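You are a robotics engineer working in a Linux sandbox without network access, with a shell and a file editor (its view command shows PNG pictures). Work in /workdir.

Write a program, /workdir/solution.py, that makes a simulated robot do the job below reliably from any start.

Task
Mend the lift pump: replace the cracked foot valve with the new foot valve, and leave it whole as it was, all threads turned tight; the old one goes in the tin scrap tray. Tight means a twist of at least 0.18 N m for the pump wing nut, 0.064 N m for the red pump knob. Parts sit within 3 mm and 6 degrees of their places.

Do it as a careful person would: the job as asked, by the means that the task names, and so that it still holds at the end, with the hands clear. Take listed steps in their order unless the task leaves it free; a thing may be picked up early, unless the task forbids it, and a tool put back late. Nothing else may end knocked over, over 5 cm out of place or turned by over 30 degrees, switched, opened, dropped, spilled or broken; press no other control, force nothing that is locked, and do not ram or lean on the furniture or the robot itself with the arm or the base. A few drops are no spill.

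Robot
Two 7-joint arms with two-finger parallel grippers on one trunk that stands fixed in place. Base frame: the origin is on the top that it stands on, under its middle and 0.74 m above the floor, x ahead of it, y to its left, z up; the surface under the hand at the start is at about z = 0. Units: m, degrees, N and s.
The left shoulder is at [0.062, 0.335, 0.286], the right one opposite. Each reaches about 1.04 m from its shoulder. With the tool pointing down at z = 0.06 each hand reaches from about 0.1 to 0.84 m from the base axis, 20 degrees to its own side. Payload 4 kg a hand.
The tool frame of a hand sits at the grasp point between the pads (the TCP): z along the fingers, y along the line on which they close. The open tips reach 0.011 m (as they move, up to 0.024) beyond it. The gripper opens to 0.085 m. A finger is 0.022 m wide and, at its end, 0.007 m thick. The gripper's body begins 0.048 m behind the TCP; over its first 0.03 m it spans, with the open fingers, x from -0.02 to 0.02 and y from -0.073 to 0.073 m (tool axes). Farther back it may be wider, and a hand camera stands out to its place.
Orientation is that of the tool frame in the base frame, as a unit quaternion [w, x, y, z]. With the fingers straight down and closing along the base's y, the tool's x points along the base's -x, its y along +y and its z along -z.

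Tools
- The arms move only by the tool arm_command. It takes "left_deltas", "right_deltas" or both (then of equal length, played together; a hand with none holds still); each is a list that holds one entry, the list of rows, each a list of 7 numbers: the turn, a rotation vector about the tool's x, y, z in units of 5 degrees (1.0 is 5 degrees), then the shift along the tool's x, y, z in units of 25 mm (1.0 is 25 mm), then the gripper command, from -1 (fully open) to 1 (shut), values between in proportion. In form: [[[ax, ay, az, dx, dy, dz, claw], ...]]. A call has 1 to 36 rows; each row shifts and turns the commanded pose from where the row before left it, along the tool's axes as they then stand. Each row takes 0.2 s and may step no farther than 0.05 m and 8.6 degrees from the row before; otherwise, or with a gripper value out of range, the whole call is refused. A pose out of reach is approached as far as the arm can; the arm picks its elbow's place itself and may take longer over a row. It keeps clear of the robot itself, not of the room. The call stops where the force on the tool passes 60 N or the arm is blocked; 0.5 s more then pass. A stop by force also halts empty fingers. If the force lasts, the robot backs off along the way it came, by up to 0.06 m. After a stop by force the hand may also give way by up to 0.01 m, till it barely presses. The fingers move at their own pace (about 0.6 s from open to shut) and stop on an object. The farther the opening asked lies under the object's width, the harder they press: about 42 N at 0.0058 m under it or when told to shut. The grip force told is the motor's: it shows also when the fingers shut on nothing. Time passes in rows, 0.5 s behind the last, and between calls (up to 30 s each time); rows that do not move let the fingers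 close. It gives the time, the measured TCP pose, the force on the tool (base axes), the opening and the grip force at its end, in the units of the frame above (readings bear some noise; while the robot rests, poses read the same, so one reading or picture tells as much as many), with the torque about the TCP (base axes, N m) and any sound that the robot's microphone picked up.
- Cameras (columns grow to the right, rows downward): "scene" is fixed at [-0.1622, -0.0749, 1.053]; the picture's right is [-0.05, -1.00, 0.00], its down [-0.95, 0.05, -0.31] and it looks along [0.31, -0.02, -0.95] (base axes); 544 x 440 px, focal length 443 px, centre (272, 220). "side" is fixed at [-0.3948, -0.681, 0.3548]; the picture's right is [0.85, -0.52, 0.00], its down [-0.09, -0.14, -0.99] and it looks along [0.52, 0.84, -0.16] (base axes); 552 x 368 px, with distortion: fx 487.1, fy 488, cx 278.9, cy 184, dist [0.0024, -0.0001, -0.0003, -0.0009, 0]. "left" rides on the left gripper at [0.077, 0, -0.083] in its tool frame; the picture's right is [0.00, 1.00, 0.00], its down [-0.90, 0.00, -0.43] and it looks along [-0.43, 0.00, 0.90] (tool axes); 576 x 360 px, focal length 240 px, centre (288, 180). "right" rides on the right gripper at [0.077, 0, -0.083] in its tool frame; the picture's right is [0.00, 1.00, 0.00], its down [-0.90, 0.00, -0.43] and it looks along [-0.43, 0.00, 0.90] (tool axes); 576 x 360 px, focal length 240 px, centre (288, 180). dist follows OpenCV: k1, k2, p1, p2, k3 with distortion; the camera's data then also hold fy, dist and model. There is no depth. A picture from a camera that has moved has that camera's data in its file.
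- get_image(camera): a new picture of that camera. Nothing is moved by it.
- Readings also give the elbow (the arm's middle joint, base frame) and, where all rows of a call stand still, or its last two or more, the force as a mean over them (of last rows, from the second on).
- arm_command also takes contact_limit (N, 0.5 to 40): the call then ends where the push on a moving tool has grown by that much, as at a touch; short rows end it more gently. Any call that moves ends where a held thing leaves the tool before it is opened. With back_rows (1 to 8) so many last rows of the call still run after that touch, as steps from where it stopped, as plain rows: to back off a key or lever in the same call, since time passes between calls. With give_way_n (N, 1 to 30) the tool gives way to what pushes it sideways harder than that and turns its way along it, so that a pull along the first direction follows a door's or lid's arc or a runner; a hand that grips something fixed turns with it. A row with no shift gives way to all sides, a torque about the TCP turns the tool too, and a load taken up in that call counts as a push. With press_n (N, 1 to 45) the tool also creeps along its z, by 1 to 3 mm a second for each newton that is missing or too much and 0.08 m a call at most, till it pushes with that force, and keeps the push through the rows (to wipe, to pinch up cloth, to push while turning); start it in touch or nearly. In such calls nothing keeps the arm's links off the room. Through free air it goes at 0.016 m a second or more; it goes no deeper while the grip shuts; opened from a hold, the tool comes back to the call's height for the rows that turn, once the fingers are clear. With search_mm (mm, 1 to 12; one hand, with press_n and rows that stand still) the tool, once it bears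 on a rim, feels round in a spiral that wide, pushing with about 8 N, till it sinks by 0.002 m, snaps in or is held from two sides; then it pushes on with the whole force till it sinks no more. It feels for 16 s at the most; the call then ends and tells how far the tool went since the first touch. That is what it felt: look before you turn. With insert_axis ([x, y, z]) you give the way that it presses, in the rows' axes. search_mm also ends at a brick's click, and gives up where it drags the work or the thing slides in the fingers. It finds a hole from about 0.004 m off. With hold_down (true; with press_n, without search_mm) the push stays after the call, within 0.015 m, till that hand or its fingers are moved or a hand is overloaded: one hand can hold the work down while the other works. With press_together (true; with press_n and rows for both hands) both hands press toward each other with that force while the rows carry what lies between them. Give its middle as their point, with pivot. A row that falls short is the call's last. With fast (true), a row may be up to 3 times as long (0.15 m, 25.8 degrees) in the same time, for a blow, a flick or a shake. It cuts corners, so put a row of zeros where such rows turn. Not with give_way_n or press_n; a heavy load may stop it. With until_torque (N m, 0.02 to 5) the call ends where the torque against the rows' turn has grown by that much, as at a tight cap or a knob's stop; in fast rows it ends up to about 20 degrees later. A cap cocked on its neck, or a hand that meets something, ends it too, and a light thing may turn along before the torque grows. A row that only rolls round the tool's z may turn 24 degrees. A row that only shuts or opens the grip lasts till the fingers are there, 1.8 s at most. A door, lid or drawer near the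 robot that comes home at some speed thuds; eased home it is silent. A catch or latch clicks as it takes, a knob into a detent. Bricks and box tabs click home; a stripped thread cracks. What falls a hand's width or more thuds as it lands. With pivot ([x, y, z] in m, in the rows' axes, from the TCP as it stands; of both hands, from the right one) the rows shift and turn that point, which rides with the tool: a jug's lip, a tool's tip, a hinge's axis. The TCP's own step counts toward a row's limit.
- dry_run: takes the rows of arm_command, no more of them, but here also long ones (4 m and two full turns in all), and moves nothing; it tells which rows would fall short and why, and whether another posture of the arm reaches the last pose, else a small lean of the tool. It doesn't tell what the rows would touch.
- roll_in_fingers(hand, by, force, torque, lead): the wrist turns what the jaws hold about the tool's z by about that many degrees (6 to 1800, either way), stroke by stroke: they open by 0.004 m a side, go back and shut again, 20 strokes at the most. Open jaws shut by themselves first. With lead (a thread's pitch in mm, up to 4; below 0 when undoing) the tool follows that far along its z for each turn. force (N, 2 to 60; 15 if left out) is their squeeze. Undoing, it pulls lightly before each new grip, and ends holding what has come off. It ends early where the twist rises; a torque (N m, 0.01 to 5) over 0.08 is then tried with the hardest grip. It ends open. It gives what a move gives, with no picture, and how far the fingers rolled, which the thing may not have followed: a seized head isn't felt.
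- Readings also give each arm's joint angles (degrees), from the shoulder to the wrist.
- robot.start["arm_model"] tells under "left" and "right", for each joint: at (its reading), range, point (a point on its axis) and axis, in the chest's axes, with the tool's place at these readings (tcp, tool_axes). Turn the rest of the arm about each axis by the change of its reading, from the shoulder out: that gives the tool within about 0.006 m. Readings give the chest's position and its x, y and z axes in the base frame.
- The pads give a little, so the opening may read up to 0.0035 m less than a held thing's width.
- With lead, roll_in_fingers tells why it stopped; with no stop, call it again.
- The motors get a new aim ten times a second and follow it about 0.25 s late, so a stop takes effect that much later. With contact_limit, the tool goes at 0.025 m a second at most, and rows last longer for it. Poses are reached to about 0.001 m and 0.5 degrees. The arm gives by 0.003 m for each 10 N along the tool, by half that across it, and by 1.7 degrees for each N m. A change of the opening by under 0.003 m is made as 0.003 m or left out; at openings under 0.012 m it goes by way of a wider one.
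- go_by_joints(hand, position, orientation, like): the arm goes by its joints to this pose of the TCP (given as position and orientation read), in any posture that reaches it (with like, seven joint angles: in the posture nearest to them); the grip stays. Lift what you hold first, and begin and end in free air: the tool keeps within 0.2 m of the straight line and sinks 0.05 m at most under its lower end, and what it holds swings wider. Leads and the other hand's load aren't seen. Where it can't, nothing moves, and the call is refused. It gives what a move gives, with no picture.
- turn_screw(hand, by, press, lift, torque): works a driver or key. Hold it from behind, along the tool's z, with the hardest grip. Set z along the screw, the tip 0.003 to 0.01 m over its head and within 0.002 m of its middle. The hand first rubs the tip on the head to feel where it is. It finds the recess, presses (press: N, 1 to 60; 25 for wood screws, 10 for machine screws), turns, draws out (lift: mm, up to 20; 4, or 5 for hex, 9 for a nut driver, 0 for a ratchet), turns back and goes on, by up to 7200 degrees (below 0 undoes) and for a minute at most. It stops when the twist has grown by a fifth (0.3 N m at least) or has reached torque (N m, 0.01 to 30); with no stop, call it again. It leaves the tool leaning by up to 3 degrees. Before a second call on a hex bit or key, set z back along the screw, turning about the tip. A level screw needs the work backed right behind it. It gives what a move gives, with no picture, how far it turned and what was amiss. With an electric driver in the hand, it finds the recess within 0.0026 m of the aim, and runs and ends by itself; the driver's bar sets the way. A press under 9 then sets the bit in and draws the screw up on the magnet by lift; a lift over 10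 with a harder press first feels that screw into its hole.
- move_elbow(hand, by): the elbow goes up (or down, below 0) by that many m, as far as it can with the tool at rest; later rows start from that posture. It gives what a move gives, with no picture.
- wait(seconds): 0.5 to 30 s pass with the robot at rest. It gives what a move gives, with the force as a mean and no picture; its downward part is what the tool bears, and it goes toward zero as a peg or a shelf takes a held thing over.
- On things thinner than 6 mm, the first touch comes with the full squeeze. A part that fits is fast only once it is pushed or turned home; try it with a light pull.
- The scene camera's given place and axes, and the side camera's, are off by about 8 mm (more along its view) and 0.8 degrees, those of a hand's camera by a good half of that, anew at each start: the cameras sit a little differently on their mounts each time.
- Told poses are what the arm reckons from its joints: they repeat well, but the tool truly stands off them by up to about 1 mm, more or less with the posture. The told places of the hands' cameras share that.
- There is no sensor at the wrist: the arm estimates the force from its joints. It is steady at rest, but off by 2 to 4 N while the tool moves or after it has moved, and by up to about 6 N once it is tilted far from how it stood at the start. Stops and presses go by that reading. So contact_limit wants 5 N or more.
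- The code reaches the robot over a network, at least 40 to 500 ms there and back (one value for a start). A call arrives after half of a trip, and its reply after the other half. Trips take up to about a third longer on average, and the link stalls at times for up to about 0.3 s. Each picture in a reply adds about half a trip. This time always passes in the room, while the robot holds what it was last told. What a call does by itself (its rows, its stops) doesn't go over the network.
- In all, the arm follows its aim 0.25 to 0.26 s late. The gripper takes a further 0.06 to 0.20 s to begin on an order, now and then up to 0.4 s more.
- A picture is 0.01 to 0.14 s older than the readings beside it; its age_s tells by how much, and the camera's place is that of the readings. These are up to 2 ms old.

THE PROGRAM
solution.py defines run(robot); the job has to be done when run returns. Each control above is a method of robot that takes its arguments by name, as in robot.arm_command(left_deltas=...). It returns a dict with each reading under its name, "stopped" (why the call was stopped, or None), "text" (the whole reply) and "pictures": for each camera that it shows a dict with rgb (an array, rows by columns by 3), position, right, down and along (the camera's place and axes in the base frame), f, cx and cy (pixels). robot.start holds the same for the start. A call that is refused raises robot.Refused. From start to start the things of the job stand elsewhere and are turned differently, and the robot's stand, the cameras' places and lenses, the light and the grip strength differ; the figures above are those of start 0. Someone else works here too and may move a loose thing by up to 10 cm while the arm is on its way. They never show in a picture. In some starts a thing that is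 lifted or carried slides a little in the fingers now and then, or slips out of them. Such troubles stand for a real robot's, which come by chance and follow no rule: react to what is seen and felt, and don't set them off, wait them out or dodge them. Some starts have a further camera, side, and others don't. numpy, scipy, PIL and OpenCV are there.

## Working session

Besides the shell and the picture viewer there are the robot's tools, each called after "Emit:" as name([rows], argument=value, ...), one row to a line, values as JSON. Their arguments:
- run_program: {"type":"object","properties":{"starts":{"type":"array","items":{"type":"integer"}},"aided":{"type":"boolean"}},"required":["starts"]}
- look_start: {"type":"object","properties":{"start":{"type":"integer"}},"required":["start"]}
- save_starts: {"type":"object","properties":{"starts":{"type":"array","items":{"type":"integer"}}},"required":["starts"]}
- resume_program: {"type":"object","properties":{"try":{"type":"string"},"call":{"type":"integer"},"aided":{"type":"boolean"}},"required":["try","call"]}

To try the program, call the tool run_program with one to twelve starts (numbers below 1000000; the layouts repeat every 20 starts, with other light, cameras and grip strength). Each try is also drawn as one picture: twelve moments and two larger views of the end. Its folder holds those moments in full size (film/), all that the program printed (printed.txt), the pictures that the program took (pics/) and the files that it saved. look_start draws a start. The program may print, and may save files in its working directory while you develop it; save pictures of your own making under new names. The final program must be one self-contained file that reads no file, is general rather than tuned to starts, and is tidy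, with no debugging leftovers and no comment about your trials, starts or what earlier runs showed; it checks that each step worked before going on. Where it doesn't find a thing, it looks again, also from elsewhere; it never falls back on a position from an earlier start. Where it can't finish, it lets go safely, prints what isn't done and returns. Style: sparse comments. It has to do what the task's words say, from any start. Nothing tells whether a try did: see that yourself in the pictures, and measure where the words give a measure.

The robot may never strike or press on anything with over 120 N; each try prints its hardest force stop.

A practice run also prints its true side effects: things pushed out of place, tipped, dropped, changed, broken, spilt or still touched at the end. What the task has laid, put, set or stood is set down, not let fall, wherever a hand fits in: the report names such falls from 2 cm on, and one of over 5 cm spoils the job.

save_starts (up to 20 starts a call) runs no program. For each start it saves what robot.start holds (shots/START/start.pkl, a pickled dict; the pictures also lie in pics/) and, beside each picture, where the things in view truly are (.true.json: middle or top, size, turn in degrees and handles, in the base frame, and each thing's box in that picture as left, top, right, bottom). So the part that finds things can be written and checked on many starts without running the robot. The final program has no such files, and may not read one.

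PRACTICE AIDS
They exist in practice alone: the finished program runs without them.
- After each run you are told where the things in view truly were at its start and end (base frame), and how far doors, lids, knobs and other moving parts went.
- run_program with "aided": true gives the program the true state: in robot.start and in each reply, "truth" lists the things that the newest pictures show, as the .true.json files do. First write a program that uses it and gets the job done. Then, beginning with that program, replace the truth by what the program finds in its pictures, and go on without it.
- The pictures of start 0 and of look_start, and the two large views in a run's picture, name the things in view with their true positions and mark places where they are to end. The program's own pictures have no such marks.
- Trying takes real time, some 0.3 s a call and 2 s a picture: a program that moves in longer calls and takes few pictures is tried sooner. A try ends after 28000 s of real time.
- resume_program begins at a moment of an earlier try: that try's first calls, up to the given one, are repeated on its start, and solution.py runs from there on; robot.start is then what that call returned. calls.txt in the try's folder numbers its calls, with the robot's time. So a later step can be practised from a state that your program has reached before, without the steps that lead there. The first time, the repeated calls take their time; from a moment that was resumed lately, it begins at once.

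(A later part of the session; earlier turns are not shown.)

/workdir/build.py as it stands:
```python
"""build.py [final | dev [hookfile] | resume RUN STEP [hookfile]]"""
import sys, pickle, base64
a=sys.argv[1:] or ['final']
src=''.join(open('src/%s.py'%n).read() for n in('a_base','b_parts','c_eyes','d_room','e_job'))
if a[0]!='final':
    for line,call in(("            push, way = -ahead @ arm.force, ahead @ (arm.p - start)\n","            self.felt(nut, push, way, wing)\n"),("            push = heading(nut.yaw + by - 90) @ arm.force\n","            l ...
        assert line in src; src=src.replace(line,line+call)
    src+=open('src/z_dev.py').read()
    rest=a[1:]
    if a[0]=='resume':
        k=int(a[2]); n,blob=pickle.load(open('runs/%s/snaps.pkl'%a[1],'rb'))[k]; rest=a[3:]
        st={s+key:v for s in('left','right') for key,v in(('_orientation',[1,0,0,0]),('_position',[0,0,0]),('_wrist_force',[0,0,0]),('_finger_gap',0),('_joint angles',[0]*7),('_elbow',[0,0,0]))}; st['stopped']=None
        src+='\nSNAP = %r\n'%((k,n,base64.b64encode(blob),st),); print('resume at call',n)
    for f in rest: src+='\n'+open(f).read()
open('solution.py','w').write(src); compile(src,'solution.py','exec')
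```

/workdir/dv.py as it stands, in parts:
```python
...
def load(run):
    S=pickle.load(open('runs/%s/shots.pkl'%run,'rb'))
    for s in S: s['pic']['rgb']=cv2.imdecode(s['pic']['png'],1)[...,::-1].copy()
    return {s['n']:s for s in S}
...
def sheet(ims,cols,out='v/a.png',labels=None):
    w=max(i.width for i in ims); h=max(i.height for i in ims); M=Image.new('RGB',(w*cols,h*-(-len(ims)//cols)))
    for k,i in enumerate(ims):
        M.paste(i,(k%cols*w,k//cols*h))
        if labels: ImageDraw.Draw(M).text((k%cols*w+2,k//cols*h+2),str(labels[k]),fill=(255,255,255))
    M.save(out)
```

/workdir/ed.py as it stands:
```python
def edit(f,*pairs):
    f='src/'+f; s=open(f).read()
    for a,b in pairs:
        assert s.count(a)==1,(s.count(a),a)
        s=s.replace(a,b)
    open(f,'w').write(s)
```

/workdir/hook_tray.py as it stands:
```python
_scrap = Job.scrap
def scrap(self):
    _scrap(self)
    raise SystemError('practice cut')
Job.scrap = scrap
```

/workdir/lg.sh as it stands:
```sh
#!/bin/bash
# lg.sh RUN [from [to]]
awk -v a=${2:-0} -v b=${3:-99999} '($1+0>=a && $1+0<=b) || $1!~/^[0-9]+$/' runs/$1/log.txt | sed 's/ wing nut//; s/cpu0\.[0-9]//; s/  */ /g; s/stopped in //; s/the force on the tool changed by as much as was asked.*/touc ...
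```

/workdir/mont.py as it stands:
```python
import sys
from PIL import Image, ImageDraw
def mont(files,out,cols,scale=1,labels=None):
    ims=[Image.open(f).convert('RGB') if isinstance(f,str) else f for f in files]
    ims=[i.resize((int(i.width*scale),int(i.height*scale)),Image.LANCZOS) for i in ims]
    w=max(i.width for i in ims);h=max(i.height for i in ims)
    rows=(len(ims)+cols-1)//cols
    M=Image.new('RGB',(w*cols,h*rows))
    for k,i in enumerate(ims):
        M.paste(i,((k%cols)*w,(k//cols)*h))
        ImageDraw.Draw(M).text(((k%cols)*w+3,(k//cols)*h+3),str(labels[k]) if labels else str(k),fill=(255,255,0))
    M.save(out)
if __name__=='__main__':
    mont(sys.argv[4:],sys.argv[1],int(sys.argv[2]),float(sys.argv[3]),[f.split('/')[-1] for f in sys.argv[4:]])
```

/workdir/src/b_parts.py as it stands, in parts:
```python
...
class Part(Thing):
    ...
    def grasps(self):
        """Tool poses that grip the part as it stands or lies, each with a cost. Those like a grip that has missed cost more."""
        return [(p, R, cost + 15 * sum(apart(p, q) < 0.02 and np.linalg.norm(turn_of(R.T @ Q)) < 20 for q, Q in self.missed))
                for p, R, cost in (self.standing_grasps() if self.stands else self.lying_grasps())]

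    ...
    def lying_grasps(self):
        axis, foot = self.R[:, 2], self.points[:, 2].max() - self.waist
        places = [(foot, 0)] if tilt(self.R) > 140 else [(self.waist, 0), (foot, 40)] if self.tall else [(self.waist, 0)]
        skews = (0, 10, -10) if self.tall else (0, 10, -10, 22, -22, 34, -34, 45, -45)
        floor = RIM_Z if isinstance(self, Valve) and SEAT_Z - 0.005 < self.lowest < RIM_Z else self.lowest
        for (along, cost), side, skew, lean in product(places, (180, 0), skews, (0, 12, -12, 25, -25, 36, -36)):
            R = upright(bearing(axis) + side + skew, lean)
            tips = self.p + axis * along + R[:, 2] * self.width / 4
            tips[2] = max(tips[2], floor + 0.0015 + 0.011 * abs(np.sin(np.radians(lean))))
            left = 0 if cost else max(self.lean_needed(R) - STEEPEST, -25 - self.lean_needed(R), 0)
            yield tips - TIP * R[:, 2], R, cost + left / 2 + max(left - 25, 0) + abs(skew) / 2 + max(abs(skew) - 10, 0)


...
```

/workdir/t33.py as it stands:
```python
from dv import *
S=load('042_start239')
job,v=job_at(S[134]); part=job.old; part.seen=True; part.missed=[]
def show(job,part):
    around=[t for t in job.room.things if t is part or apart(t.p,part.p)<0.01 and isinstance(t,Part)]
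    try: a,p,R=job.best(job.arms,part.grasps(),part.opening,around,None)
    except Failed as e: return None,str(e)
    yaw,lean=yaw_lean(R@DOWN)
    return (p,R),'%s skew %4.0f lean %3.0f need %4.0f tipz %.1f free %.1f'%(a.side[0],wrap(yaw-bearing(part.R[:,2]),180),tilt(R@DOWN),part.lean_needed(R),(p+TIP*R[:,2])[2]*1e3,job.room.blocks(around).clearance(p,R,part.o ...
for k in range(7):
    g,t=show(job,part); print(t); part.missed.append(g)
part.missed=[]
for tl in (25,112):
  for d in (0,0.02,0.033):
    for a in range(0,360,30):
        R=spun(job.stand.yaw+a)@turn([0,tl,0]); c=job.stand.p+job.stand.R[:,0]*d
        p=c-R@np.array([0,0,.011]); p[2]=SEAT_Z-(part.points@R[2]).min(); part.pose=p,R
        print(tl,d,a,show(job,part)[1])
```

```bash
cd /workdir && python3 - <<'EOF'
from ed import edit
edit('b_parts.py',("cost + 15 * sum(","cost + 40 * sum("),("abs(skew) / 2 + max(abs(skew) - 10, 0)\n","max(abs(skew) / 2, abs(skew) - 5)\n"))
s=open('build.py').read()
s=s.replace("""k=int(a[2]); n,blob=pickle.load(open('runs/%s/snaps.pkl'%a[1],'rb'))[k]; rest=a[3:]""",
"""k=int(a[2].split(':')[0]); n,blob=pickle.load(open('runs/%s/snaps.pkl'%a[1],'rb'))[k]; rest=a[3:]
        if ':' in a[2]: n=int(a[2].split(':')[1]); blob=next(q['state'] for q in pickle.load(open('runs/%s/shots.pkl'%a[1],'rb')) if q['n']==n)""")
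open('build.py','w').write(s)
EOF
python3 t33.py | head -7; python3 build.py resume 042_start239 5:119 hook_tray.py
```

```text
r skew   10 lean   0 need  112 tipz 38.5 free -3.2
r skew   34 lean   0 need  116 tipz 38.5 free -3.2
r skew   10 lean   0 need  112 tipz 38.5 free -3.2
r skew  -45 lean   0 need  120 tipz 38.5 free -3.2
r skew   10 lean   0 need -112 tipz 38.5 free -4.5
r skew   34 lean   0 need  116 tipz 38.5 free -3.2
r skew   10 lean   0 need  112 tipz 38.5 free -3.2
resume at call 119
```

Emit:
resume_program(try="042_start239", call=119, aided=true)

```text
start 239: the program ran to its end; ended at 263 s after 28 calls; force stops 0; side effects: none; picture: runs/043_start239/film.png
truly, at the start (base frame, m): new foot valve middle [0.37, -0.152, 0.011], turned -3.0 degrees; pump barrel middle [0.24, 0.105, 0.075], turned -90.0 degrees; pump plunger middle [0.26, 0.105, 0.119], turned -90.0 degrees; white rod guide middle [0.26, 0.105, 0.123], turned -90.0 degrees; pump cover middle [0.26, 0.105, 0.142], turned -90.0 degrees; pump wing nut middle [0.26, 0.161, 0.153], turned -90.0 degrees; pump wing nut middle [0.26, 0.049, 0.153], turned -90.0 degrees; red pump knob middle [0.26, 0.105, 0.195], turned -90.0 degrees; tin scrap tray top [0.353, 0.287, 0.004], turned -62.0 degrees; tin scrap tray middle [0.353, 0.287, 0.012], turned -62.0 degrees; leaflet middle [0.615, 0.088, 0.133], turned -89.0 degrees
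truly, at the end (base frame, m): new foot valve middle [0.37, -0.152, 0.011], turned -3.0 degrees; pump barrel middle [0.41, -0.048, 0.045], turned -126.0 degrees; pump plunger middle [0.26, -0.105, 0.067], turned -105.0 degrees; white rod guide middle [0.26, -0.106, 0.03], turned -105.0 degrees; pump cover middle [0.26, -0.106, 0.049], turned -105.0 degrees; pump wing nut middle [0.38, 0.03, 0.011], turned -120.0 degrees; pump wing nut middle [0.38, 0.106, 0.011], turned -178.0 degrees; red pump knob middle [0.26, -0.105, 0.143], turned -105.0 degrees; cracked foot valve middle [0.355, 0.311, 0.016], turned 165.0 degrees; tin scrap tray top [0.359, 0.29, 0.004], turned -63.0 degrees; tin scrap tray middle [0.359, 0.29, 0.012], turned -63.0 degrees; leaflet middle [0.615, 0.088, 0.133], turned -89.0 degrees
Traceback (most recent call last):
  File "solution.py", line 1654, in run
    job.run()
    ~~~~~~~^^
  File "solution.py", line 1482, in run
    self.attempt(*step)
    ~~~~~~~~~~~~^^^^^^^
  File "solution.py", line 1622, in attempt
    return _attempt(self, step, *args)
  File "solution.py", line 1460, in attempt
    return step(*args)
  File "solution.py", line 1667, in scrap
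    raise SystemError('practice cut')
SystemError: practice cut
```

```bash
cd /workdir && ./lg.sh 043_start239 | cut -c1-200; python3 - <<'EOF'
from dv import *
S=load('043_start239')
sheet([Image.fromarray(s['pic']['rgb']).resize((384,240)) for s in S.values()],4,labels=list(S))
EOF
```

```text
119 0s == step 5 scrap
122 221s match 0.72 of 7 cracked valve
122 221s match 0.29 of 1 cracked valve
131 234s match 0.71 of 7 cracked valve
131 234s match 0.71 of 7 cracked valve
131 234s match 0.71 of 3 cracked valve
131 234s match 0.70 of 1 cracked valve
131 234s study 1.0 cracked valve [260.6 105. 46.6] y-161 t112 ERR [ 1.2 -3.3 -3.5] dy5.3 (true y-166 t89) | r g84.8 F[ 1 0 -1] cpu2.5
131 234s hunt cracked valve [260.6 105. 46.6] y-161 t112 ERR [ 1.2 -3.3 -3.5] dy5.3 (true y-166 t89) | r g84.8 F[ 1 0 -1] cpu2.8
134 243s match 0.78 of 1 cracked valve
134 243s examine 1.0 cracked valve [259.9 105.1 46.6] y-166 t112 ERR [ 1.5 -2.9 -3.5] dy-0.4 (true y-166 t89) | r g44.8 F[ 1 0 -2] 
137 249s grip cracked valve [259.9 105.1 46.6] y-166 t112 ERR [ 1.5 -2.9 -3.5] dy-0.4 (true y-166 t89) | r g30.7 F[ 1 -1 0] 
138 250s pull 1.0 cracked valve [259.9 104.6 55. ] y-166 t112 ERR [ 1.4 -3.5 4.9] dy-0.5 (true y-166 t89) | r g30.7 F[ 0 -2 -4] 
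142 254s match 0.71 of 1 cracked valve
142 254s check_grip cracked valve [355. 288.1 119.1] y-165 t112 ERR [ 0.4 -2.1 -5. ] dy-2.0 (true y-163 t89) | r g30.7 F[-1 -1 -3] 
142 254s tray 0.61 [360. 292. 0.]
144 260s stop: row 1 (right): touch
144 260s lower -0.001 cracked valve [360.2 292.5 19.5] y-165 t112 ERR [ 5.6 2.4 -104.6] dy-2.1 (true y-163 t89) | r g30.7 F[ 1 -2 0] 
146 262s release cracked valve [360.2 292.5 4. ] y-165 t0 ERR [ 8.2 -7.5 -105. ] dy-2.1 (true y-163 t89) | r g48.6 F[ 0 0 -2] 
147 262s MOVED? tin scrap tray [0.353, 0.287, 0.012] -62.0 0 [0.359, 0.29, 0.012] -63.0 0
147 262s match 0.66 of 1 cracked valve
147 262s Traceback (most recent call last):
 File "solution.py", line 1654, in run
 job.run()
 ~~~~~~~^^
 File "solution.py", line 1482, in run
 self.attempt(*step)
 ~~~~~~~~~~~~^^^^^^^
 File "solution.py", line 1622, in attempt
 return _attempt(self, step, *args)
 File "solution.py", line 1460, in attempt
 return step(*args)
 File "solution.py", line 1667, in scrap
 raise SystemError('practice cut')
SystemError: practice cut
```

View /workdir/v/a.png

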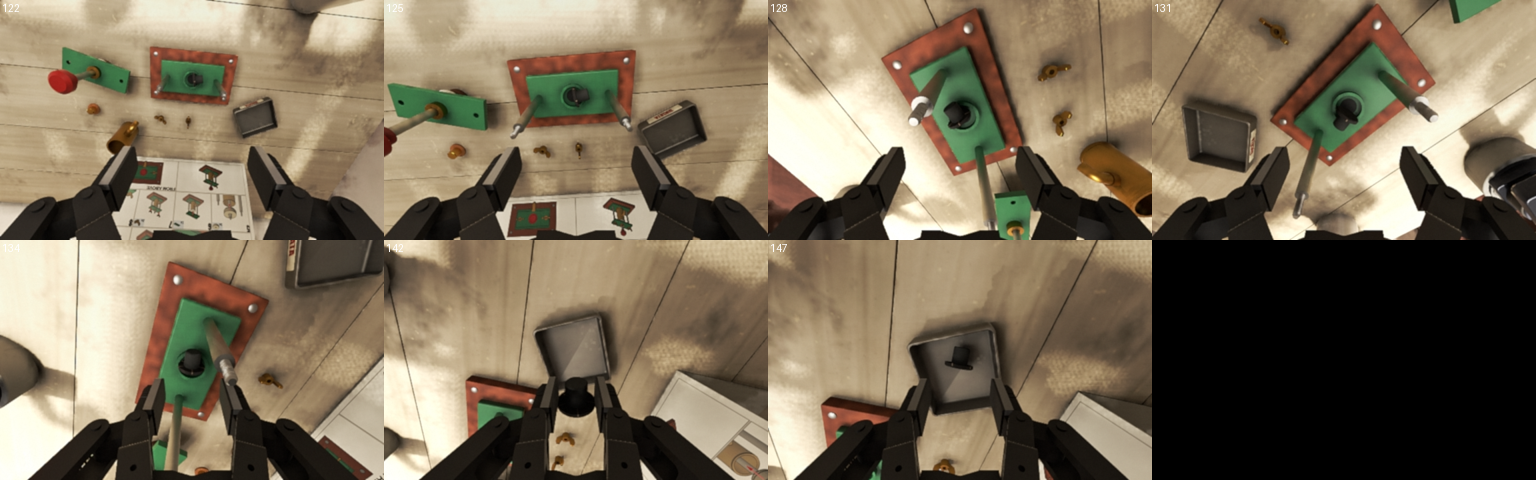

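```bash
cd /workdir && export OMP_NUM_THREADS=1 OPENBLAS_NUM_THREADS=1 && nproc && (timeout 570 python3 mock.py "range(20)" > v/m1.txt 2>&1; cat v/m1.txt | cut -c1-260)
```

```text
1
0 OK t427 p40 c226 g10 11s   
1 OK t430 p40 c226 g10 11s   
2 OK t430 p40 c226 g10 11s   
3 OK t445 p43 c240 g11 12s   
4 OK t433 p40 c226 g10 11s   
5 OK t482 p46 c253 g11 12s   
6 OK t449 p43 c239 g11 12s   
7 OK t423 p40 c226 g10 11s   
8 OK t447 p43 c239 g11 11s   
9 OK t444 p43 c239 g11 12s   
11 OK t454 p43 c239 g11 12s   
10 OK t418 p40 c226 g10 18s   
12 OK t449 p43 c239 g11 12s   
13 OK t491 p46 c253 g11 14s   
14 OK t444 p43 c239 g11 12s   
15 OK t453 p43 c239 g11 12s   
16 OK t484 p46 c253 g11 13s   
17 OK t435 p40 c226 g10 11s   
18 OK t424 p40 c226 g10 12s   
19 OK t430 p40 c226 g10 12s   
```

```bash
cd /workdir && export OMP_NUM_THREADS=1 OPENBLAS_NUM_THREADS=1 && (timeout 575 python3 mock.py "range(20,58)" dsm > v/m2.txt 2>&1; cat v/m2.txt | cut -c1-300)
```

```text
20 OK t528 p57 c286 g12 18s  ['moved plunger[0.26 0.07 0.  ]', 'drop n2 89'] the second wing nut slipped out | 
21 OK t605 p69 c329 g14 19s  ['drop new 180', 'moved n1[0.01 0.18 0.  ]'] the new valve slipped out | 
23 OK t541 p59 c295 g12 18s  ['drop n1 117', 'moved n1[-0.14  0.06  0.  ]'] the first wing nut slipped out | 
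22 OK t600 p63 c316 g13 24s  ['moved plunger[-0.23  0.18  0.  ]', 'drop plunger 43'] the plunger slipped out | 
24 OK t540 p52 c280 g12 16s  ['moved barrel[0.39 0.18 0.  ]', 'drop barrel 0'] the barrel slipped out | 
25 OK t550 p54 c286 g12 16s ['hit r barrel t281'] ['drop new 112', 'moved barrel[0.39 0.17 0.  ]'] the new valve slipped out | 
26 OK t584 p58 c306 g13 19s  ['drop barrel 89'] the barrel slipped out | 
27 OK t468 p50 c256 g11 17s  ['drop barrel 0', 'moved n2[ 0.08 -0.18  0.  ]'] the barrel slipped out | 
28 OK t505 p51 c263 g11 16s  ['moved n1[-0.12  0.14  0.  ]'] 
29 OK t566 p61 c303 g13 22s  ['moved n1[-0.    0.19  0.  ]', 'drop new 112'] the new valve slipped out | 
30 OK t607 p60 c313 g12 28s ['hit l scrap tray t191', 'hit l scrap tray t192', 'hit l scrap tray t192', 'hit l scrap tray t192'] ['drop plunger 89', 'moved n2[-0.02 -0.15  0.  ]'] the plunger slipped out | 
31 OK t666 p67 c344 g15 22s  ['drop new 180'] the new valve slipped out | 
32 OK t546 p56 c285 g12 22s  ['moved barrel[0.45 0.12 0.  ]', 'drop plunger 0'] the plunger slipped out | 
34 OK t487 p48 c251 g10 16s  ['moved new[0.13 0.05 0.  ]'] 
33 OK t798 p101 c442 g18 51s ['fell plunger t349'] ['drop n2 117', 'moved n1[-0.08  0.15  0.  ]'] the second wing nut slipped out | the cover does not go home | the fingers missed the plunger | 
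35 OK t507 p53 c271 g12 18s  ['drop old 0', 'moved n1[-0.07  0.13  0.  ]'] the cracked valve slipped out | 
36 OK t571 p56 c294 g12 18s  ['moved new[-0.11  0.18  0.  ]', 'drop new 0'] the new valve slipped out | 
37 OK t611 p66 c327 g14 21s  ['moved new[0.4 0.1 0. ]', 'drop barrel 89'] the barrel slipped out | the cover does not go home | 
38 OK t553 p60 c303 g13 19s  ['moved n1[0.03 0.18 0.  ]', 'drop n1 117'] the cover does not go home | the first wing nut slipped out | 
39 OK t475 p50 c256 g11 17s  ['drop old 180', 'moved n2[-0.02  0.13  0.  ]'] the cracked valve slipped out | 
40 OK t562 p54 c293 g12 18s  ['drop n2 89', 'moved barrel[-0.42  0.11  0.  ]'] the second wing nut slipped out | 
41 OK t502 p51 c271 g12 17s ['hit r leaflet t423'] ['drop n2 117', 'moved leaflet[0.03 0.39 0.  ]'] the second wing nut slipped out | 
42 OK t430 p40 c226 g10 13s  ['moved leaflet[0.15 0.38 0.  ]'] 
43 OK t507 p56 c281 g12 19s  ['drop n1 89', 'moved n1[-0.13 -0.26  0.  ]'] the first wing nut slipped out | 
44 OK t641 p75 c348 g15 27s ['hit r pump t329', 'rammed plunger t403'] ['drop barrel 179', 'moved n1[0.06 0.19 0.  ]'] the barrel slipped out | the cover does not go home | the plunger did not come up: the arm falls short | 
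45 OK t668 p71 c358 g15 26s ['rammed n1 t503'] ['moved plunger[-0.31  0.12  0.  ]', 'drop new 112'] the new valve slipped out | 
46 OK t610 p65 c326 g14 24s ['rammed plunger t339'] ['moved plunger[0.23 0.03 0.  ]', 'drop n2 89'] the second wing nut slipped out | 
47 OK t536 p61 c291 g12 26s  ['drop plunger 89', 'moved n2[ 0.1  -0.18  0.  ]'] the plunger slipped out | 
48 OK t553 p60 c297 g13 23s  ['drop plunger 89', 'moved n2[0.17 0.08 0.  ]'] the plunger slipped out | 
49 OK t518 p56 c285 g13 19s  ['drop barrel 0', 'moved plunger[-0.21  0.18  0.  ]'] the barrel slipped out | 
50 ['n1', 'n2', 'plunger', 'barrel', 'n1 loose', 'n2 loose'] t328 p42 c168 g6 14s  ['moved barrel[-0.13  0.61  0.  ]'] Stopped, as the barrel is nowhere to be seen. 
51 OK t562 p57 c301 g14 17s  ['drop n1 89', 'moved n1[0.38 0.45 0.  ]'] the first wing nut slipped out | 
52 OK t500 p54 c273 g12 18s  ['drop plunger 0', 'moved n1[0.05 0.2  0.  ]'] the plunger slipped out | 
53 OK t580 p64 c311 g13 19s  ['drop plunger 89', 'moved n1[-0.09  0.11  0.  ]'] the plunger slipped out | 
54 OK t578 p60 c303 g12 19s  ['drop plunger 89', 'moved new[0.25 0.06 0.  ]'] the plunger slipped out | 
55 OK t501 p51 c272 g13 12s  ['drop n1 0'] the first wing nut slipped out | 
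56 OK t670 p70 c356 g15 21s ['hit r barrel t393'] ['drop new 180', 'moved barrel[0.39 0.11 0.  ]'] the new valve slipped out | 
57 OK t591 p59 c301 g12 20s  ['drop barrel 89', 'moved n2[0.   0.18 0.  ]'] the barrel slipped out | 
```

```bash
cd /workdir && python3 build.py final && cp solution.py old/final_044.py && rm -rf old/src_044 && cp -r src old/src_044 && grep -c "" solution.py && grep -n "truth\|log(\|pickle\|open(" solution.py
```

```text
1488
503:        log, faded = np.log(rgb + 12), 1 + 0.6 * ramp(rgb[..., 1], 150, 230)
660:                found.append((abs(np.log(share)), len(found), pixel))
```

Emit:
run_program(starts=[240,241,242,243,244,245,246,247,248,249,250,251])

```text
start 240: the program ran to its end; ended at 520 s after 306 calls; force stops 0; side effects: none; picture: runs/044_start240/film.png
truly, at the start (base frame, m): new foot valve middle [0.031, -0.11, 0.011], turned -149.0 degrees; pump barrel middle [0.19, -0.045, 0.075], turned -90.0 degrees; pump plunger middle [0.21, -0.045, 0.119], turned -90.0 degrees; white rod guide middle [0.21, -0.045, 0.123], turned -90.0 degrees; pump cover middle [0.21, -0.045, 0.142], turned -90.0 degrees; pump wing nut middle [0.21, 0.011, 0.153], turned -90.0 degrees; pump wing nut middle [0.21, -0.101, 0.153], turned -90.0 degrees; red pump knob middle [0.21, -0.045, 0.195], turned -90.0 degrees; tin scrap tray top [0.3, 0.136, 0.004], turned -111.0 degrees; leaflet middle [0.575, 0.014, 0.133], turned -99.0 degrees; tin scrap tray middle [0.3, 0.136, 0.012], turned -111.0 degrees
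truly, at the end (base frame, m): new foot valve middle [0.211, -0.045, 0.041], turned -110.0 degrees; pump barrel middle [0.191, -0.046, 0.075], turned -89.0 degrees; pump plunger middle [0.211, -0.046, 0.119], turned -90.0 degrees; white rod guide middle [0.211, -0.045, 0.123], turned -90.0 degrees; pump cover middle [0.21, -0.045, 0.142], turned -90.0 degrees; pump wing nut middle [0.21, 0.011, 0.153], turned -86.0 degrees; pump wing nut middle [0.21, -0.101, 0.153], turned 101.0 degrees; red pump knob middle [0.211, -0.045, 0.195], turned -90.0 degrees; cracked foot valve middle [0.303, 0.136, 0.015], turned -45.0 degrees; tin scrap tray top [0.3, 0.136, 0.004], turned -111.0 degrees
Trying again: the fingers missed the first wing nut
The pump is mended.

start 241: the program ran to its end; ended at 512 s after 277 calls; force stops 0; side effects: none; picture: runs/044_start241/film.png
truly, at the start (base frame, m): new foot valve middle [0.295, -0.184, 0.011], turned 110.0 degrees; pump barrel middle [0.19, 0.055, 0.075], turned -90.0 degrees; pump plunger middle [0.21, 0.055, 0.119], turned -90.0 degrees; white rod guide middle [0.21, 0.055, 0.123], turned -90.0 degrees; pump cover middle [0.21, 0.055, 0.142], turned -90.0 degrees; pump wing nut middle [0.21, 0.111, 0.153], turned -90.0 degrees; pump wing nut middle [0.21, -0.001, 0.153], turned -90.0 degrees; red pump knob middle [0.21, 0.055, 0.195], turned -90.0 degrees; tin scrap tray top [0.182, 0.245, 0.004], turned -101.0 degrees; leaflet middle [0.532, 0.06, 0.133], turned -105.0 degrees
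truly, at the end (base frame, m): new foot valve middle [0.211, 0.055, 0.041], turned 127.0 degrees; pump barrel middle [0.19, 0.055, 0.075], turned -91.0 degrees; pump plunger middle [0.21, 0.055, 0.119], turned -90.0 degrees; white rod guide middle [0.21, 0.055, 0.123], turned -90.0 degrees; pump cover middle [0.21, 0.055, 0.142], turned -90.0 degrees; pump wing nut middle [0.21, 0.111, 0.153], turned -92.0 degrees; pump wing nut middle [0.21, -0.001, 0.153], turned -72.0 degrees; red pump knob middle [0.21, 0.055, 0.195], turned -90.0 degrees; cracked foot valve middle [0.186, 0.252, 0.015], turned 150.0 degrees; tin scrap tray top [0.182, 0.245, 0.004], turned -101.0 degrees
The pump is mended.

start 242: the program ran to its end; ended at 495 s after 294 calls; force stops 1, the hardest at 60 N; side effects: none; picture: runs/044_start242/film.png
truly, at the start (base frame, m): new foot valve middle [0.287, -0.381, 0.011], turned 31.0 degrees; pump barrel middle [0.19, 0.005, 0.075], turned -90.0 degrees; pump cover middle [0.21, 0.005, 0.142], turned -90.0 degrees; pump wing nut middle [0.21, 0.061, 0.153], turned -90.0 degrees; pump wing nut middle [0.21, -0.051, 0.153], turned -90.0 degrees; red pump knob middle [0.21, 0.005, 0.195], turned -90.0 degrees; tin scrap tray top [0.115, 0.208, 0.004], turned -97.0 degrees; leaflet middle [0.529, -0.124, 0.133], turned -94.0 degrees
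truly, at the end (base frame, m): new foot valve middle [0.211, 0.005, 0.041], turned 145.0 degrees; pump barrel middle [0.191, 0.005, 0.075], turned -91.0 degrees; pump plunger middle [0.211, 0.006, 0.119], turned -90.0 degrees; white rod guide middle [0.211, 0.005, 0.123], turned -91.0 degrees; pump cover middle [0.21, 0.006, 0.142], turned -91.0 degrees; pump wing nut middle [0.21, 0.061, 0.153], turned -74.0 degrees; pump wing nut middle [0.21, -0.051, 0.153], turned -80.0 degrees; red pump knob middle [0.211, 0.006, 0.195], turned -90.0 degrees; cracked foot valve middle [0.121, 0.206, 0.015], turned 120.0 degrees; tin scrap tray top [0.115, 0.208, 0.004], turned -97.0 degrees; leaflet middle [0.529, -0.124, 0.133], turned -94.0 degrees
The pump is mended.

start 243: the program ran to its end; ended at 706 s after 448 calls; force stops 0; side effects: none; picture: runs/044_start243/film.png
truly, at the start (base frame, m): new foot valve middle [0.241, 0.221, 0.011], turned 2.0 degrees; pump barrel middle [0.455, 0.11, 0.075], turned -180.0 degrees; pump plunger middle [0.455, 0.09, 0.119], turned 180.0 degrees; pump cover middle [0.455, 0.09, 0.142], turned -180.0 degrees; pump wing nut middle [0.511, 0.09, 0.153], turned -180.0 degrees; pump wing nut middle [0.399, 0.09, 0.153], turned -180.0 degrees; red pump knob middle [0.455, 0.09, 0.195], turned 180.0 degrees; tin scrap tray top [0.675, 0.172, 0.004], turned -170.0 degrees; leaflet middle [0.524, -0.305, 0.133], turned -174.0 degrees
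truly, at the end (base frame, m): new foot valve middle [0.454, 0.089, 0.041], turned 91.0 degrees; pump barrel middle [0.403, 0.015, 0.042], turned 178.0 degrees; pump plunger middle [0.53, 0.255, 0.067], turned -165.0 degrees; white rod guide middle [0.53, 0.255, 0.03], turned -165.0 degrees; pump cover middle [0.53, 0.255, 0.049], turned -165.0 degrees; pump wing nut middle [0.395, 0.207, 0.011], turned -89.0 degrees; pump wing nut middle [0.456, -0.031, 0.011], turned 90.0 degrees; red pump knob middle [0.53, 0.255, 0.143], turned -165.0 degrees; cracked foot valve middle [0.676, 0.167, 0.015], turned 180.0 degrees; tin scrap tray top [0.675, 0.172, 0.004], turned -170.0 degrees
Trying again: the new valve slipped out
Trying again: the barrel slipped out
Trying again: the fingers missed the barrel
Trying again: the barrel is never where it seemed
Trying again: the barrel is never where it seemed
Trying again: the barrel is never where it seemed
Trying again: the barrel is never where it seemed
Trying again: the barrel is never where it seemed
Trying again: the barrel is never where it seemed
Stopped, as it went wrong too often. Not done: put in the barrel; put on the plunger and cover; tighten the first wing nut; tighten the second wing nut; take the hand away.

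start 244: the program ran to its end; ended at 616 s after 310 calls; force stops 0; side effects: none; picture: runs/044_start244/film.png
truly, at the start (base frame, m): new foot valve middle [0.261, -0.146, 0.011], turned 106.0 degrees; pump barrel middle [0.24, 0.105, 0.075], turned -90.0 degrees; pump plunger middle [0.26, 0.105, 0.119], turned -90.0 degrees; pump cover middle [0.26, 0.105, 0.142], turned -90.0 degrees; pump wing nut middle [0.26, 0.161, 0.153], turned -90.0 degrees; pump wing nut middle [0.26, 0.049, 0.153], turned -90.0 degrees; red pump knob middle [0.26, 0.105, 0.195], turned -90.0 degrees; tin scrap tray top [0.222, 0.343, 0.004], turned -75.0 degrees; leaflet middle [0.602, -0.003, 0.133], turned -75.0 degrees; tin scrap tray middle [0.222, 0.343, 0.012], turned -75.0 degrees
truly, at the end (base frame, m): new foot valve middle [0.26, 0.106, 0.041], turned 88.0 degrees; pump barrel middle [0.24, 0.104, 0.075], turned -91.0 degrees; pump plunger middle [0.26, 0.105, 0.119], turned -90.0 degrees; white rod guide middle [0.26, 0.104, 0.123], turned -90.0 degrees; pump cover middle [0.26, 0.104, 0.142], turned -90.0 degrees; pump wing nut middle [0.26, 0.161, 0.153], turned -85.0 degrees; pump wing nut middle [0.26, 0.049, 0.153], turned -73.0 degrees; red pump knob middle [0.26, 0.105, 0.195], turned -90.0 degrees; cracked foot valve middle [0.227, 0.343, 0.015], turned -165.0 degrees; tin scrap tray top [0.222, 0.343, 0.004], turned -75.0 degrees
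The pump is mended.

start 245: the program ran to its end; ended at 748 s after 361 calls; force stops 0; side effects: none; picture: runs/044_start245/film.png
truly, at the start (base frame, m): new foot valve middle [0.063, -0.11, 0.011], turned -47.0 degrees; pump barrel middle [0.19, 0.005, 0.075], turned -90.0 degrees; pump plunger middle [0.21, 0.005, 0.119], turned -90.0 degrees; white rod guide middle [0.21, 0.005, 0.123], turned -90.0 degrees; pump cover middle [0.21, 0.005, 0.142], turned -90.0 degrees; pump wing nut middle [0.21, 0.061, 0.153], turned -90.0 degrees; pump wing nut middle [0.21, -0.051, 0.153], turned -90.0 degrees; red pump knob middle [0.21, 0.005, 0.195], turned -90.0 degrees; tin scrap tray top [0.16, 0.197, 0.004], turned -58.0 degrees; leaflet middle [0.505, 0.006, 0.133], turned -97.0 degrees; tin scrap tray middle [0.16, 0.197, 0.012], turned -58.0 degrees
truly, at the end (base frame, m): new foot valve middle [0.21, 0.005, 0.041], turned -42.0 degrees; pump barrel middle [0.191, 0.004, 0.075], turned -91.0 degrees; pump plunger middle [0.211, 0.004, 0.119], turned -91.0 degrees; white rod guide middle [0.211, 0.005, 0.123], turned -90.0 degrees; pump cover middle [0.211, 0.005, 0.142], turned -90.0 degrees; pump wing nut middle [0.21, 0.061, 0.153], turned -85.0 degrees; pump wing nut middle [0.21, -0.051, 0.153], turned -78.0 degrees; red pump knob middle [0.211, 0.005, 0.195], turned -91.0 degrees; cracked foot valve middle [0.166, 0.199, 0.015], turned -165.0 degrees; tin scrap tray top [0.16, 0.197, 0.004], turned -58.0 degrees
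Trying again: the plunger slipped out
Trying again: the barrel slipped out
The pump is mended.

start 246: the program ran to its end; ended at 469 s after 278 calls; force stops 3, the hardest at 60 N; side effects: none; picture: runs/044_start246/film.png
truly, at the start (base frame, m): new foot valve middle [0.073, -0.187, 0.011], turned 27.0 degrees; pump barrel middle [0.19, 0.055, 0.075], turned -90.0 degrees; pump plunger middle [0.21, 0.055, 0.119], turned -90.0 degrees; white rod guide middle [0.21, 0.055, 0.123], turned -90.0 degrees; pump cover middle [0.21, 0.055, 0.142], turned -90.0 degrees; pump wing nut middle [0.21, 0.111, 0.153], turned -90.0 degrees; pump wing nut middle [0.21, -0.001, 0.153], turned -90.0 degrees; red pump knob middle [0.21, 0.055, 0.195], turned -90.0 degrees; tin scrap tray top [0.315, 0.228, 0.004], turned -63.0 degrees; leaflet middle [0.62, -0.005, 0.133], turned -89.0 degrees; tin scrap tray middle [0.315, 0.228, 0.012], turned -63.0 degrees
truly, at the end (base frame, m): new foot valve middle [0.073, -0.187, 0.011], turned 27.0 degrees; pump barrel middle [0.402, 0.122, 0.045], turned -112.0 degrees; pump plunger middle [0.299, -0.14, 0.067], turned -121.0 degrees; white rod guide middle [0.3, -0.14, 0.03], turned -121.0 degrees; pump cover middle [0.3, -0.14, 0.049], turned -121.0 degrees; pump wing nut middle [0.331, -0.02, 0.011], turned -137.0 degrees; pump wing nut middle [0.33, 0.054, 0.011], turned 179.0 degrees; red pump knob middle [0.299, -0.14, 0.143], turned -121.0 degrees; cracked foot valve middle [0.271, 0.175, 0.012], turned 20.0 degrees; tin scrap tray top [0.318, 0.232, 0.004], turned -62.0 degrees
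Trying again: the cracked valve slipped out
Trying again: the way was blocked: stopped in row 11 (right hand): the force on the tool passed its limit at 60 N (the readings are from after the stop); the commanded pose is now the measured one
Trying again: the fingers missed the cracked valve
Trying again: the way was blocked: stopped in row 28 (right hand): the force on the tool passed its limit at 60 N (the readings are from after the stop); the commanded pose is now the measured one
Trying again: the way was blocked: stopped in row 29 (right hand): the force on the tool passed its limit at 60 N (the readings are from after the stop); the commanded pose is now the measured one
Trying again: the fingers missed the cracked valve
Trying again: the fingers missed the cracked valve
Trying again: the fingers missed the cracked valve
Stopped, as it went wrong too often. Not done: put the cracked valve in the tray; put in the new valve; put in the barrel; put on the plunger and cover; tighten the first wing nut; tighten the second wing nut; take the hand away.

start 247: the program ran to its end; ended at 660 s after 360 calls; force stops 0; side effects: none; picture: runs/044_start247/film.png
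truly, at the start (base frame, m): new foot valve middle [0.543, 0.237, 0.011], turned -44.0 degrees; pump barrel middle [0.455, 0.11, 0.075], turned -180.0 degrees; pump plunger middle [0.455, 0.09, 0.119], turned -180.0 degrees; white rod guide middle [0.455, 0.09, 0.123], turned -180.0 degrees; pump cover middle [0.455, 0.09, 0.142], turned -180.0 degrees; pump wing nut middle [0.511, 0.09, 0.153], turned -180.0 degrees; pump wing nut middle [0.399, 0.09, 0.153], turned -180.0 degrees; red pump knob middle [0.455, 0.09, 0.195], turned -180.0 degrees; tin scrap tray top [0.634, 0.02, 0.004], turned 171.0 degrees; leaflet middle [0.47, -0.231, 0.133], turned 178.0 degrees
truly, at the end (base frame, m): new foot valve middle [0.454, 0.09, 0.041], turned -27.0 degrees; pump barrel middle [0.455, 0.109, 0.075], turned 178.0 degrees; pump plunger middle [0.455, 0.09, 0.119], turned -179.0 degrees; white rod guide middle [0.455, 0.09, 0.123], turned -179.0 degrees; pump cover middle [0.455, 0.091, 0.142], turned -180.0 degrees; pump wing nut middle [0.511, 0.09, 0.153], turned -150.0 degrees; pump wing nut middle [0.399, 0.09, 0.153], turned -167.0 degrees; red pump knob middle [0.455, 0.09, 0.195], turned -179.0 degrees; cracked foot valve middle [0.631, 0.019, 0.015], turned -180.0 degrees; tin scrap tray top [0.634, 0.02, 0.004], turned 171.0 degrees
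Trying again: the barrel is not in its place
Trying again: the barrel does not go home
The pump is mended.

start 248: the program ran to its end; ended at 554 s after 294 calls; force stops 0; side effects: none; picture: runs/044_start248/film.png
truly, at the start (base frame, m): new foot valve middle [0.23, -0.228, 0.011], turned -1.0 degrees; pump barrel middle [0.24, 0.155, 0.075], turned -90.0 degrees; pump plunger middle [0.26, 0.155, 0.119], turned -90.0 degrees; white rod guide middle [0.26, 0.155, 0.123], turned -90.0 degrees; pump cover middle [0.26, 0.155, 0.142], turned -90.0 degrees; pump wing nut middle [0.26, 0.211, 0.153], turned -90.0 degrees; pump wing nut middle [0.26, 0.099, 0.153], turned -90.0 degrees; red pump knob middle [0.26, 0.155, 0.195], turned -90.0 degrees; tin scrap tray top [0.271, 0.398, 0.004], turned -69.0 degrees; leaflet middle [0.561, 0.189, 0.133], turned -84.0 degrees; tin scrap tray middle [0.271, 0.398, 0.012], turned -69.0 degrees
truly, at the end (base frame, m): new foot valve middle [0.26, 0.155, 0.041], turned 106.0 degrees; pump barrel middle [0.241, 0.155, 0.075], turned -91.0 degrees; pump plunger middle [0.26, 0.156, 0.119], turned -91.0 degrees; white rod guide middle [0.26, 0.155, 0.123], turned -90.0 degrees; pump cover middle [0.26, 0.155, 0.142], turned -91.0 degrees; pump wing nut middle [0.26, 0.211, 0.153], turned -90.0 degrees; pump wing nut middle [0.26, 0.099, 0.153], turned -71.0 degrees; red pump knob middle [0.26, 0.156, 0.195], turned -91.0 degrees; cracked foot valve middle [0.278, 0.395, 0.015], turned -136.0 degrees; tin scrap tray top [0.271, 0.398, 0.004], turned -69.0 degrees
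The pump is mended.

start 249: the program ran to its end; ended at 601 s after 348 calls; force stops 0; side effects: none; picture: runs/044_start249/film.png
truly, at the start (base frame, m): new foot valve middle [0.199, -0.187, 0.011], turned 149.0 degrees; pump barrel middle [0.19, 0.005, 0.075], turned -90.0 degrees; pump plunger middle [0.21, 0.005, 0.119], turned -90.0 degrees; white rod guide middle [0.21, 0.005, 0.123], turned -90.0 degrees; pump cover middle [0.21, 0.005, 0.142], turned -90.0 degrees; pump wing nut middle [0.21, 0.061, 0.153], turned -90.0 degrees; pump wing nut middle [0.21, -0.051, 0.153], turned -90.0 degrees; red pump knob middle [0.21, 0.005, 0.195], turned -90.0 degrees; tin scrap tray top [0.209, 0.237, 0.004], turned -102.0 degrees; leaflet middle [0.542, -0.1, 0.133], turned -102.0 degrees; tin scrap tray middle [0.209, 0.237, 0.012], turned -102.0 degrees
truly, at the end (base frame, m): new foot valve middle [0.21, 0.005, 0.041], turned 38.0 degrees; pump barrel middle [0.19, 0.006, 0.075], turned -91.0 degrees; pump plunger middle [0.21, 0.006, 0.119], turned -90.0 degrees; white rod guide middle [0.21, 0.005, 0.123], turned -90.0 degrees; pump cover middle [0.21, 0.005, 0.142], turned -90.0 degrees; pump wing nut middle [0.21, 0.061, 0.153], turned -100.0 degrees; pump wing nut middle [0.21, -0.051, 0.153], turned -76.0 degrees; red pump knob middle [0.21, 0.006, 0.195], turned -90.0 degrees; cracked foot valve middle [0.212, 0.242, 0.015], turned -150.0 degrees; tin scrap tray top [0.209, 0.237, 0.004], turned -102.0 degrees; leaflet middle [0.542, -0.1, 0.133], turned -102.0 degrees
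Trying again: the new valve does not go home
Trying again: the new valve slipped out
Trying again: the fingers missed the new valve
The pump is mended.

start 250: the program ran to its end; ended at 508 s after 279 calls; force stops 0; side effects: none; picture: runs/044_start250/film.png
truly, at the start (base frame, m): new foot valve middle [0.328, -0.032, 0.011], turned 100.0 degrees; pump barrel middle [0.355, 0.11, 0.075], turned -180.0 degrees; pump plunger middle [0.355, 0.09, 0.119], turned -180.0 degrees; white rod guide middle [0.355, 0.09, 0.123], turned -180.0 degrees; pump cover middle [0.355, 0.09, 0.142], turned -180.0 degrees; pump wing nut middle [0.411, 0.09, 0.153], turned -180.0 degrees; pump wing nut middle [0.299, 0.09, 0.153], turned -180.0 degrees; red pump knob middle [0.355, 0.09, 0.195], turned -180.0 degrees; tin scrap tray top [0.563, 0.173, 0.004], turned -161.0 degrees; leaflet middle [0.409, -0.248, 0.133], turned -170.0 degrees
truly, at the end (base frame, m): new foot valve middle [0.354, 0.09, 0.041], turned 101.0 degrees; pump barrel middle [0.354, 0.109, 0.075], turned 179.0 degrees; pump plunger middle [0.355, 0.09, 0.119], turned -180.0 degrees; white rod guide middle [0.355, 0.089, 0.123], turned -180.0 degrees; pump cover middle [0.355, 0.09, 0.142], turned 180.0 degrees; pump wing nut middle [0.411, 0.09, 0.153], turned -160.0 degrees; pump wing nut middle [0.299, 0.09, 0.153], turned -158.0 degrees; red pump knob middle [0.355, 0.09, 0.195], turned -180.0 degrees; cracked foot valve middle [0.564, 0.173, 0.015], turned 164.0 degrees; tin scrap tray top [0.563, 0.173, 0.004], turned -161.0 degrees; leaflet middle [0.409, -0.248, 0.133], turned -170.0 degrees
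The pump is mended.

start 251: the program ran to its end; ended at 522 s after 293 calls; force stops 0; side effects: none; picture: runs/044_start251/film.png
truly, at the start (base frame, m): new foot valve middle [0.166, -0.283, 0.011], turned 30.0 degrees; pump barrel middle [0.19, 0.005, 0.075], turned -90.0 degrees; pump plunger middle [0.21, 0.005, 0.119], turned -90.0 degrees; white rod guide middle [0.21, 0.005, 0.123], turned -90.0 degrees; pump cover middle [0.21, 0.005, 0.142], turned -90.0 degrees; pump wing nut middle [0.21, 0.061, 0.153], turned -90.0 degrees; pump wing nut middle [0.21, -0.051, 0.153], turned -90.0 degrees; red pump knob middle [0.21, 0.005, 0.195], turned -90.0 degrees; tin scrap tray top [0.259, 0.219, 0.004], turned -95.0 degrees; leaflet middle [0.5, -0.019, 0.133], turned -102.0 degrees; tin scrap tray middle [0.259, 0.219, 0.012], turned -95.0 degrees
truly, at the end (base frame, m): pump barrel middle [0.19, 0.004, 0.075], turned -89.0 degrees; pump plunger middle [0.209, 0.005, 0.119], turned -90.0 degrees; white rod guide middle [0.21, 0.005, 0.123], turned -90.0 degrees; pump cover middle [0.21, 0.005, 0.142], turned -90.0 degrees; pump wing nut middle [0.21, 0.061, 0.153], turned -64.0 degrees; pump wing nut middle [0.21, -0.051, 0.153], turned -50.0 degrees; red pump knob middle [0.209, 0.005, 0.195], turned -90.0 degrees; cracked foot valve middle [0.262, 0.221, 0.015], turned -104.0 degrees; tin scrap tray top [0.259, 0.219, 0.004], turned -95.0 degrees
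The pump is mended.
```

```bash
cd /workdir; tail -5 runs/044_start243/calls.txt; ls runs/044_start243; grep -n "get_image" runs/044_start243/calls.txt | awk '{printf "%s:%s ", $1, $2}'
```

```text
444 699.1 s arm_command
445 699.9 s arm_command
446 702.1 s wait
447 702.3 s dry_run
448 705.7 s arm_command
calls.txt
film
film.png
pics
printed.txt
solution.py
5:5:11.8 11:11:21.9 14:14:26.0 17:17:30.1 20:20:38.4 30:30:69.8 39:39:84.8 44:44:90.3 54:54:121.2 63:63:134.9 68:68:140.6 71:71:146.7 79:79:156.9 84:84:162.7 87:87:167.5 95:95:177.8 100:100:183.6 103:103:187.4 111:111:198.3 116:116:205.6 119:119:210.2 127:127:222.2 132:132:227.8 135:135:230.0 148:148:248.7 151:151:251.3 154:154:255.7 158:158:262.0 161:161:271.4 164:164:275.8 174:174:295.0 183:183:312.3 186:186:315.2 189:189:319.6 192:192:325.3 200:200:337.2 207:207:347.0 210:210:350.0 213:213:354.4 216:216:358.7 223:223:377.6 226:226:381.7 229:229:385.8 232:232:389.7 242:242:411.1 251:251:429.8 254:254:432.8 257:257:437.1 260:260:441.4 267:267:459.2 275:275:470.3 280:280:475.8 283:283:478.9 296:296:496.3 299:299:499.1 302:302:503.5 305:305:507.8 308:308:512.8 311:311:517.1 314:314:521.4 317:317:524.0 326:326:537.2 329:329:540.0 332:332:544.3 335:335:548.6 338:338:559.4 341:341:563.5 344:344:567.3 347:347:571.2 350:350:575.1 356:356:583.7 359:359:587.6 362:362:591.5 365:365:595.3 368:368:599.1 374:374:607.3 377:377:611.1 380:380:615.0 383:383:619.0 386:386:622.8 392:392:631.1 395:395:634.9 398:398:638.8 401:401:642.6 404:404:646.4 410:410:654.8 413:413:658.6 416:416:662.5 419:419:666.4 422:422:670.2 428:428:678.4 431:431:682.3 434:434:686.2 437:437:690.1 440:440:694.0 
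```

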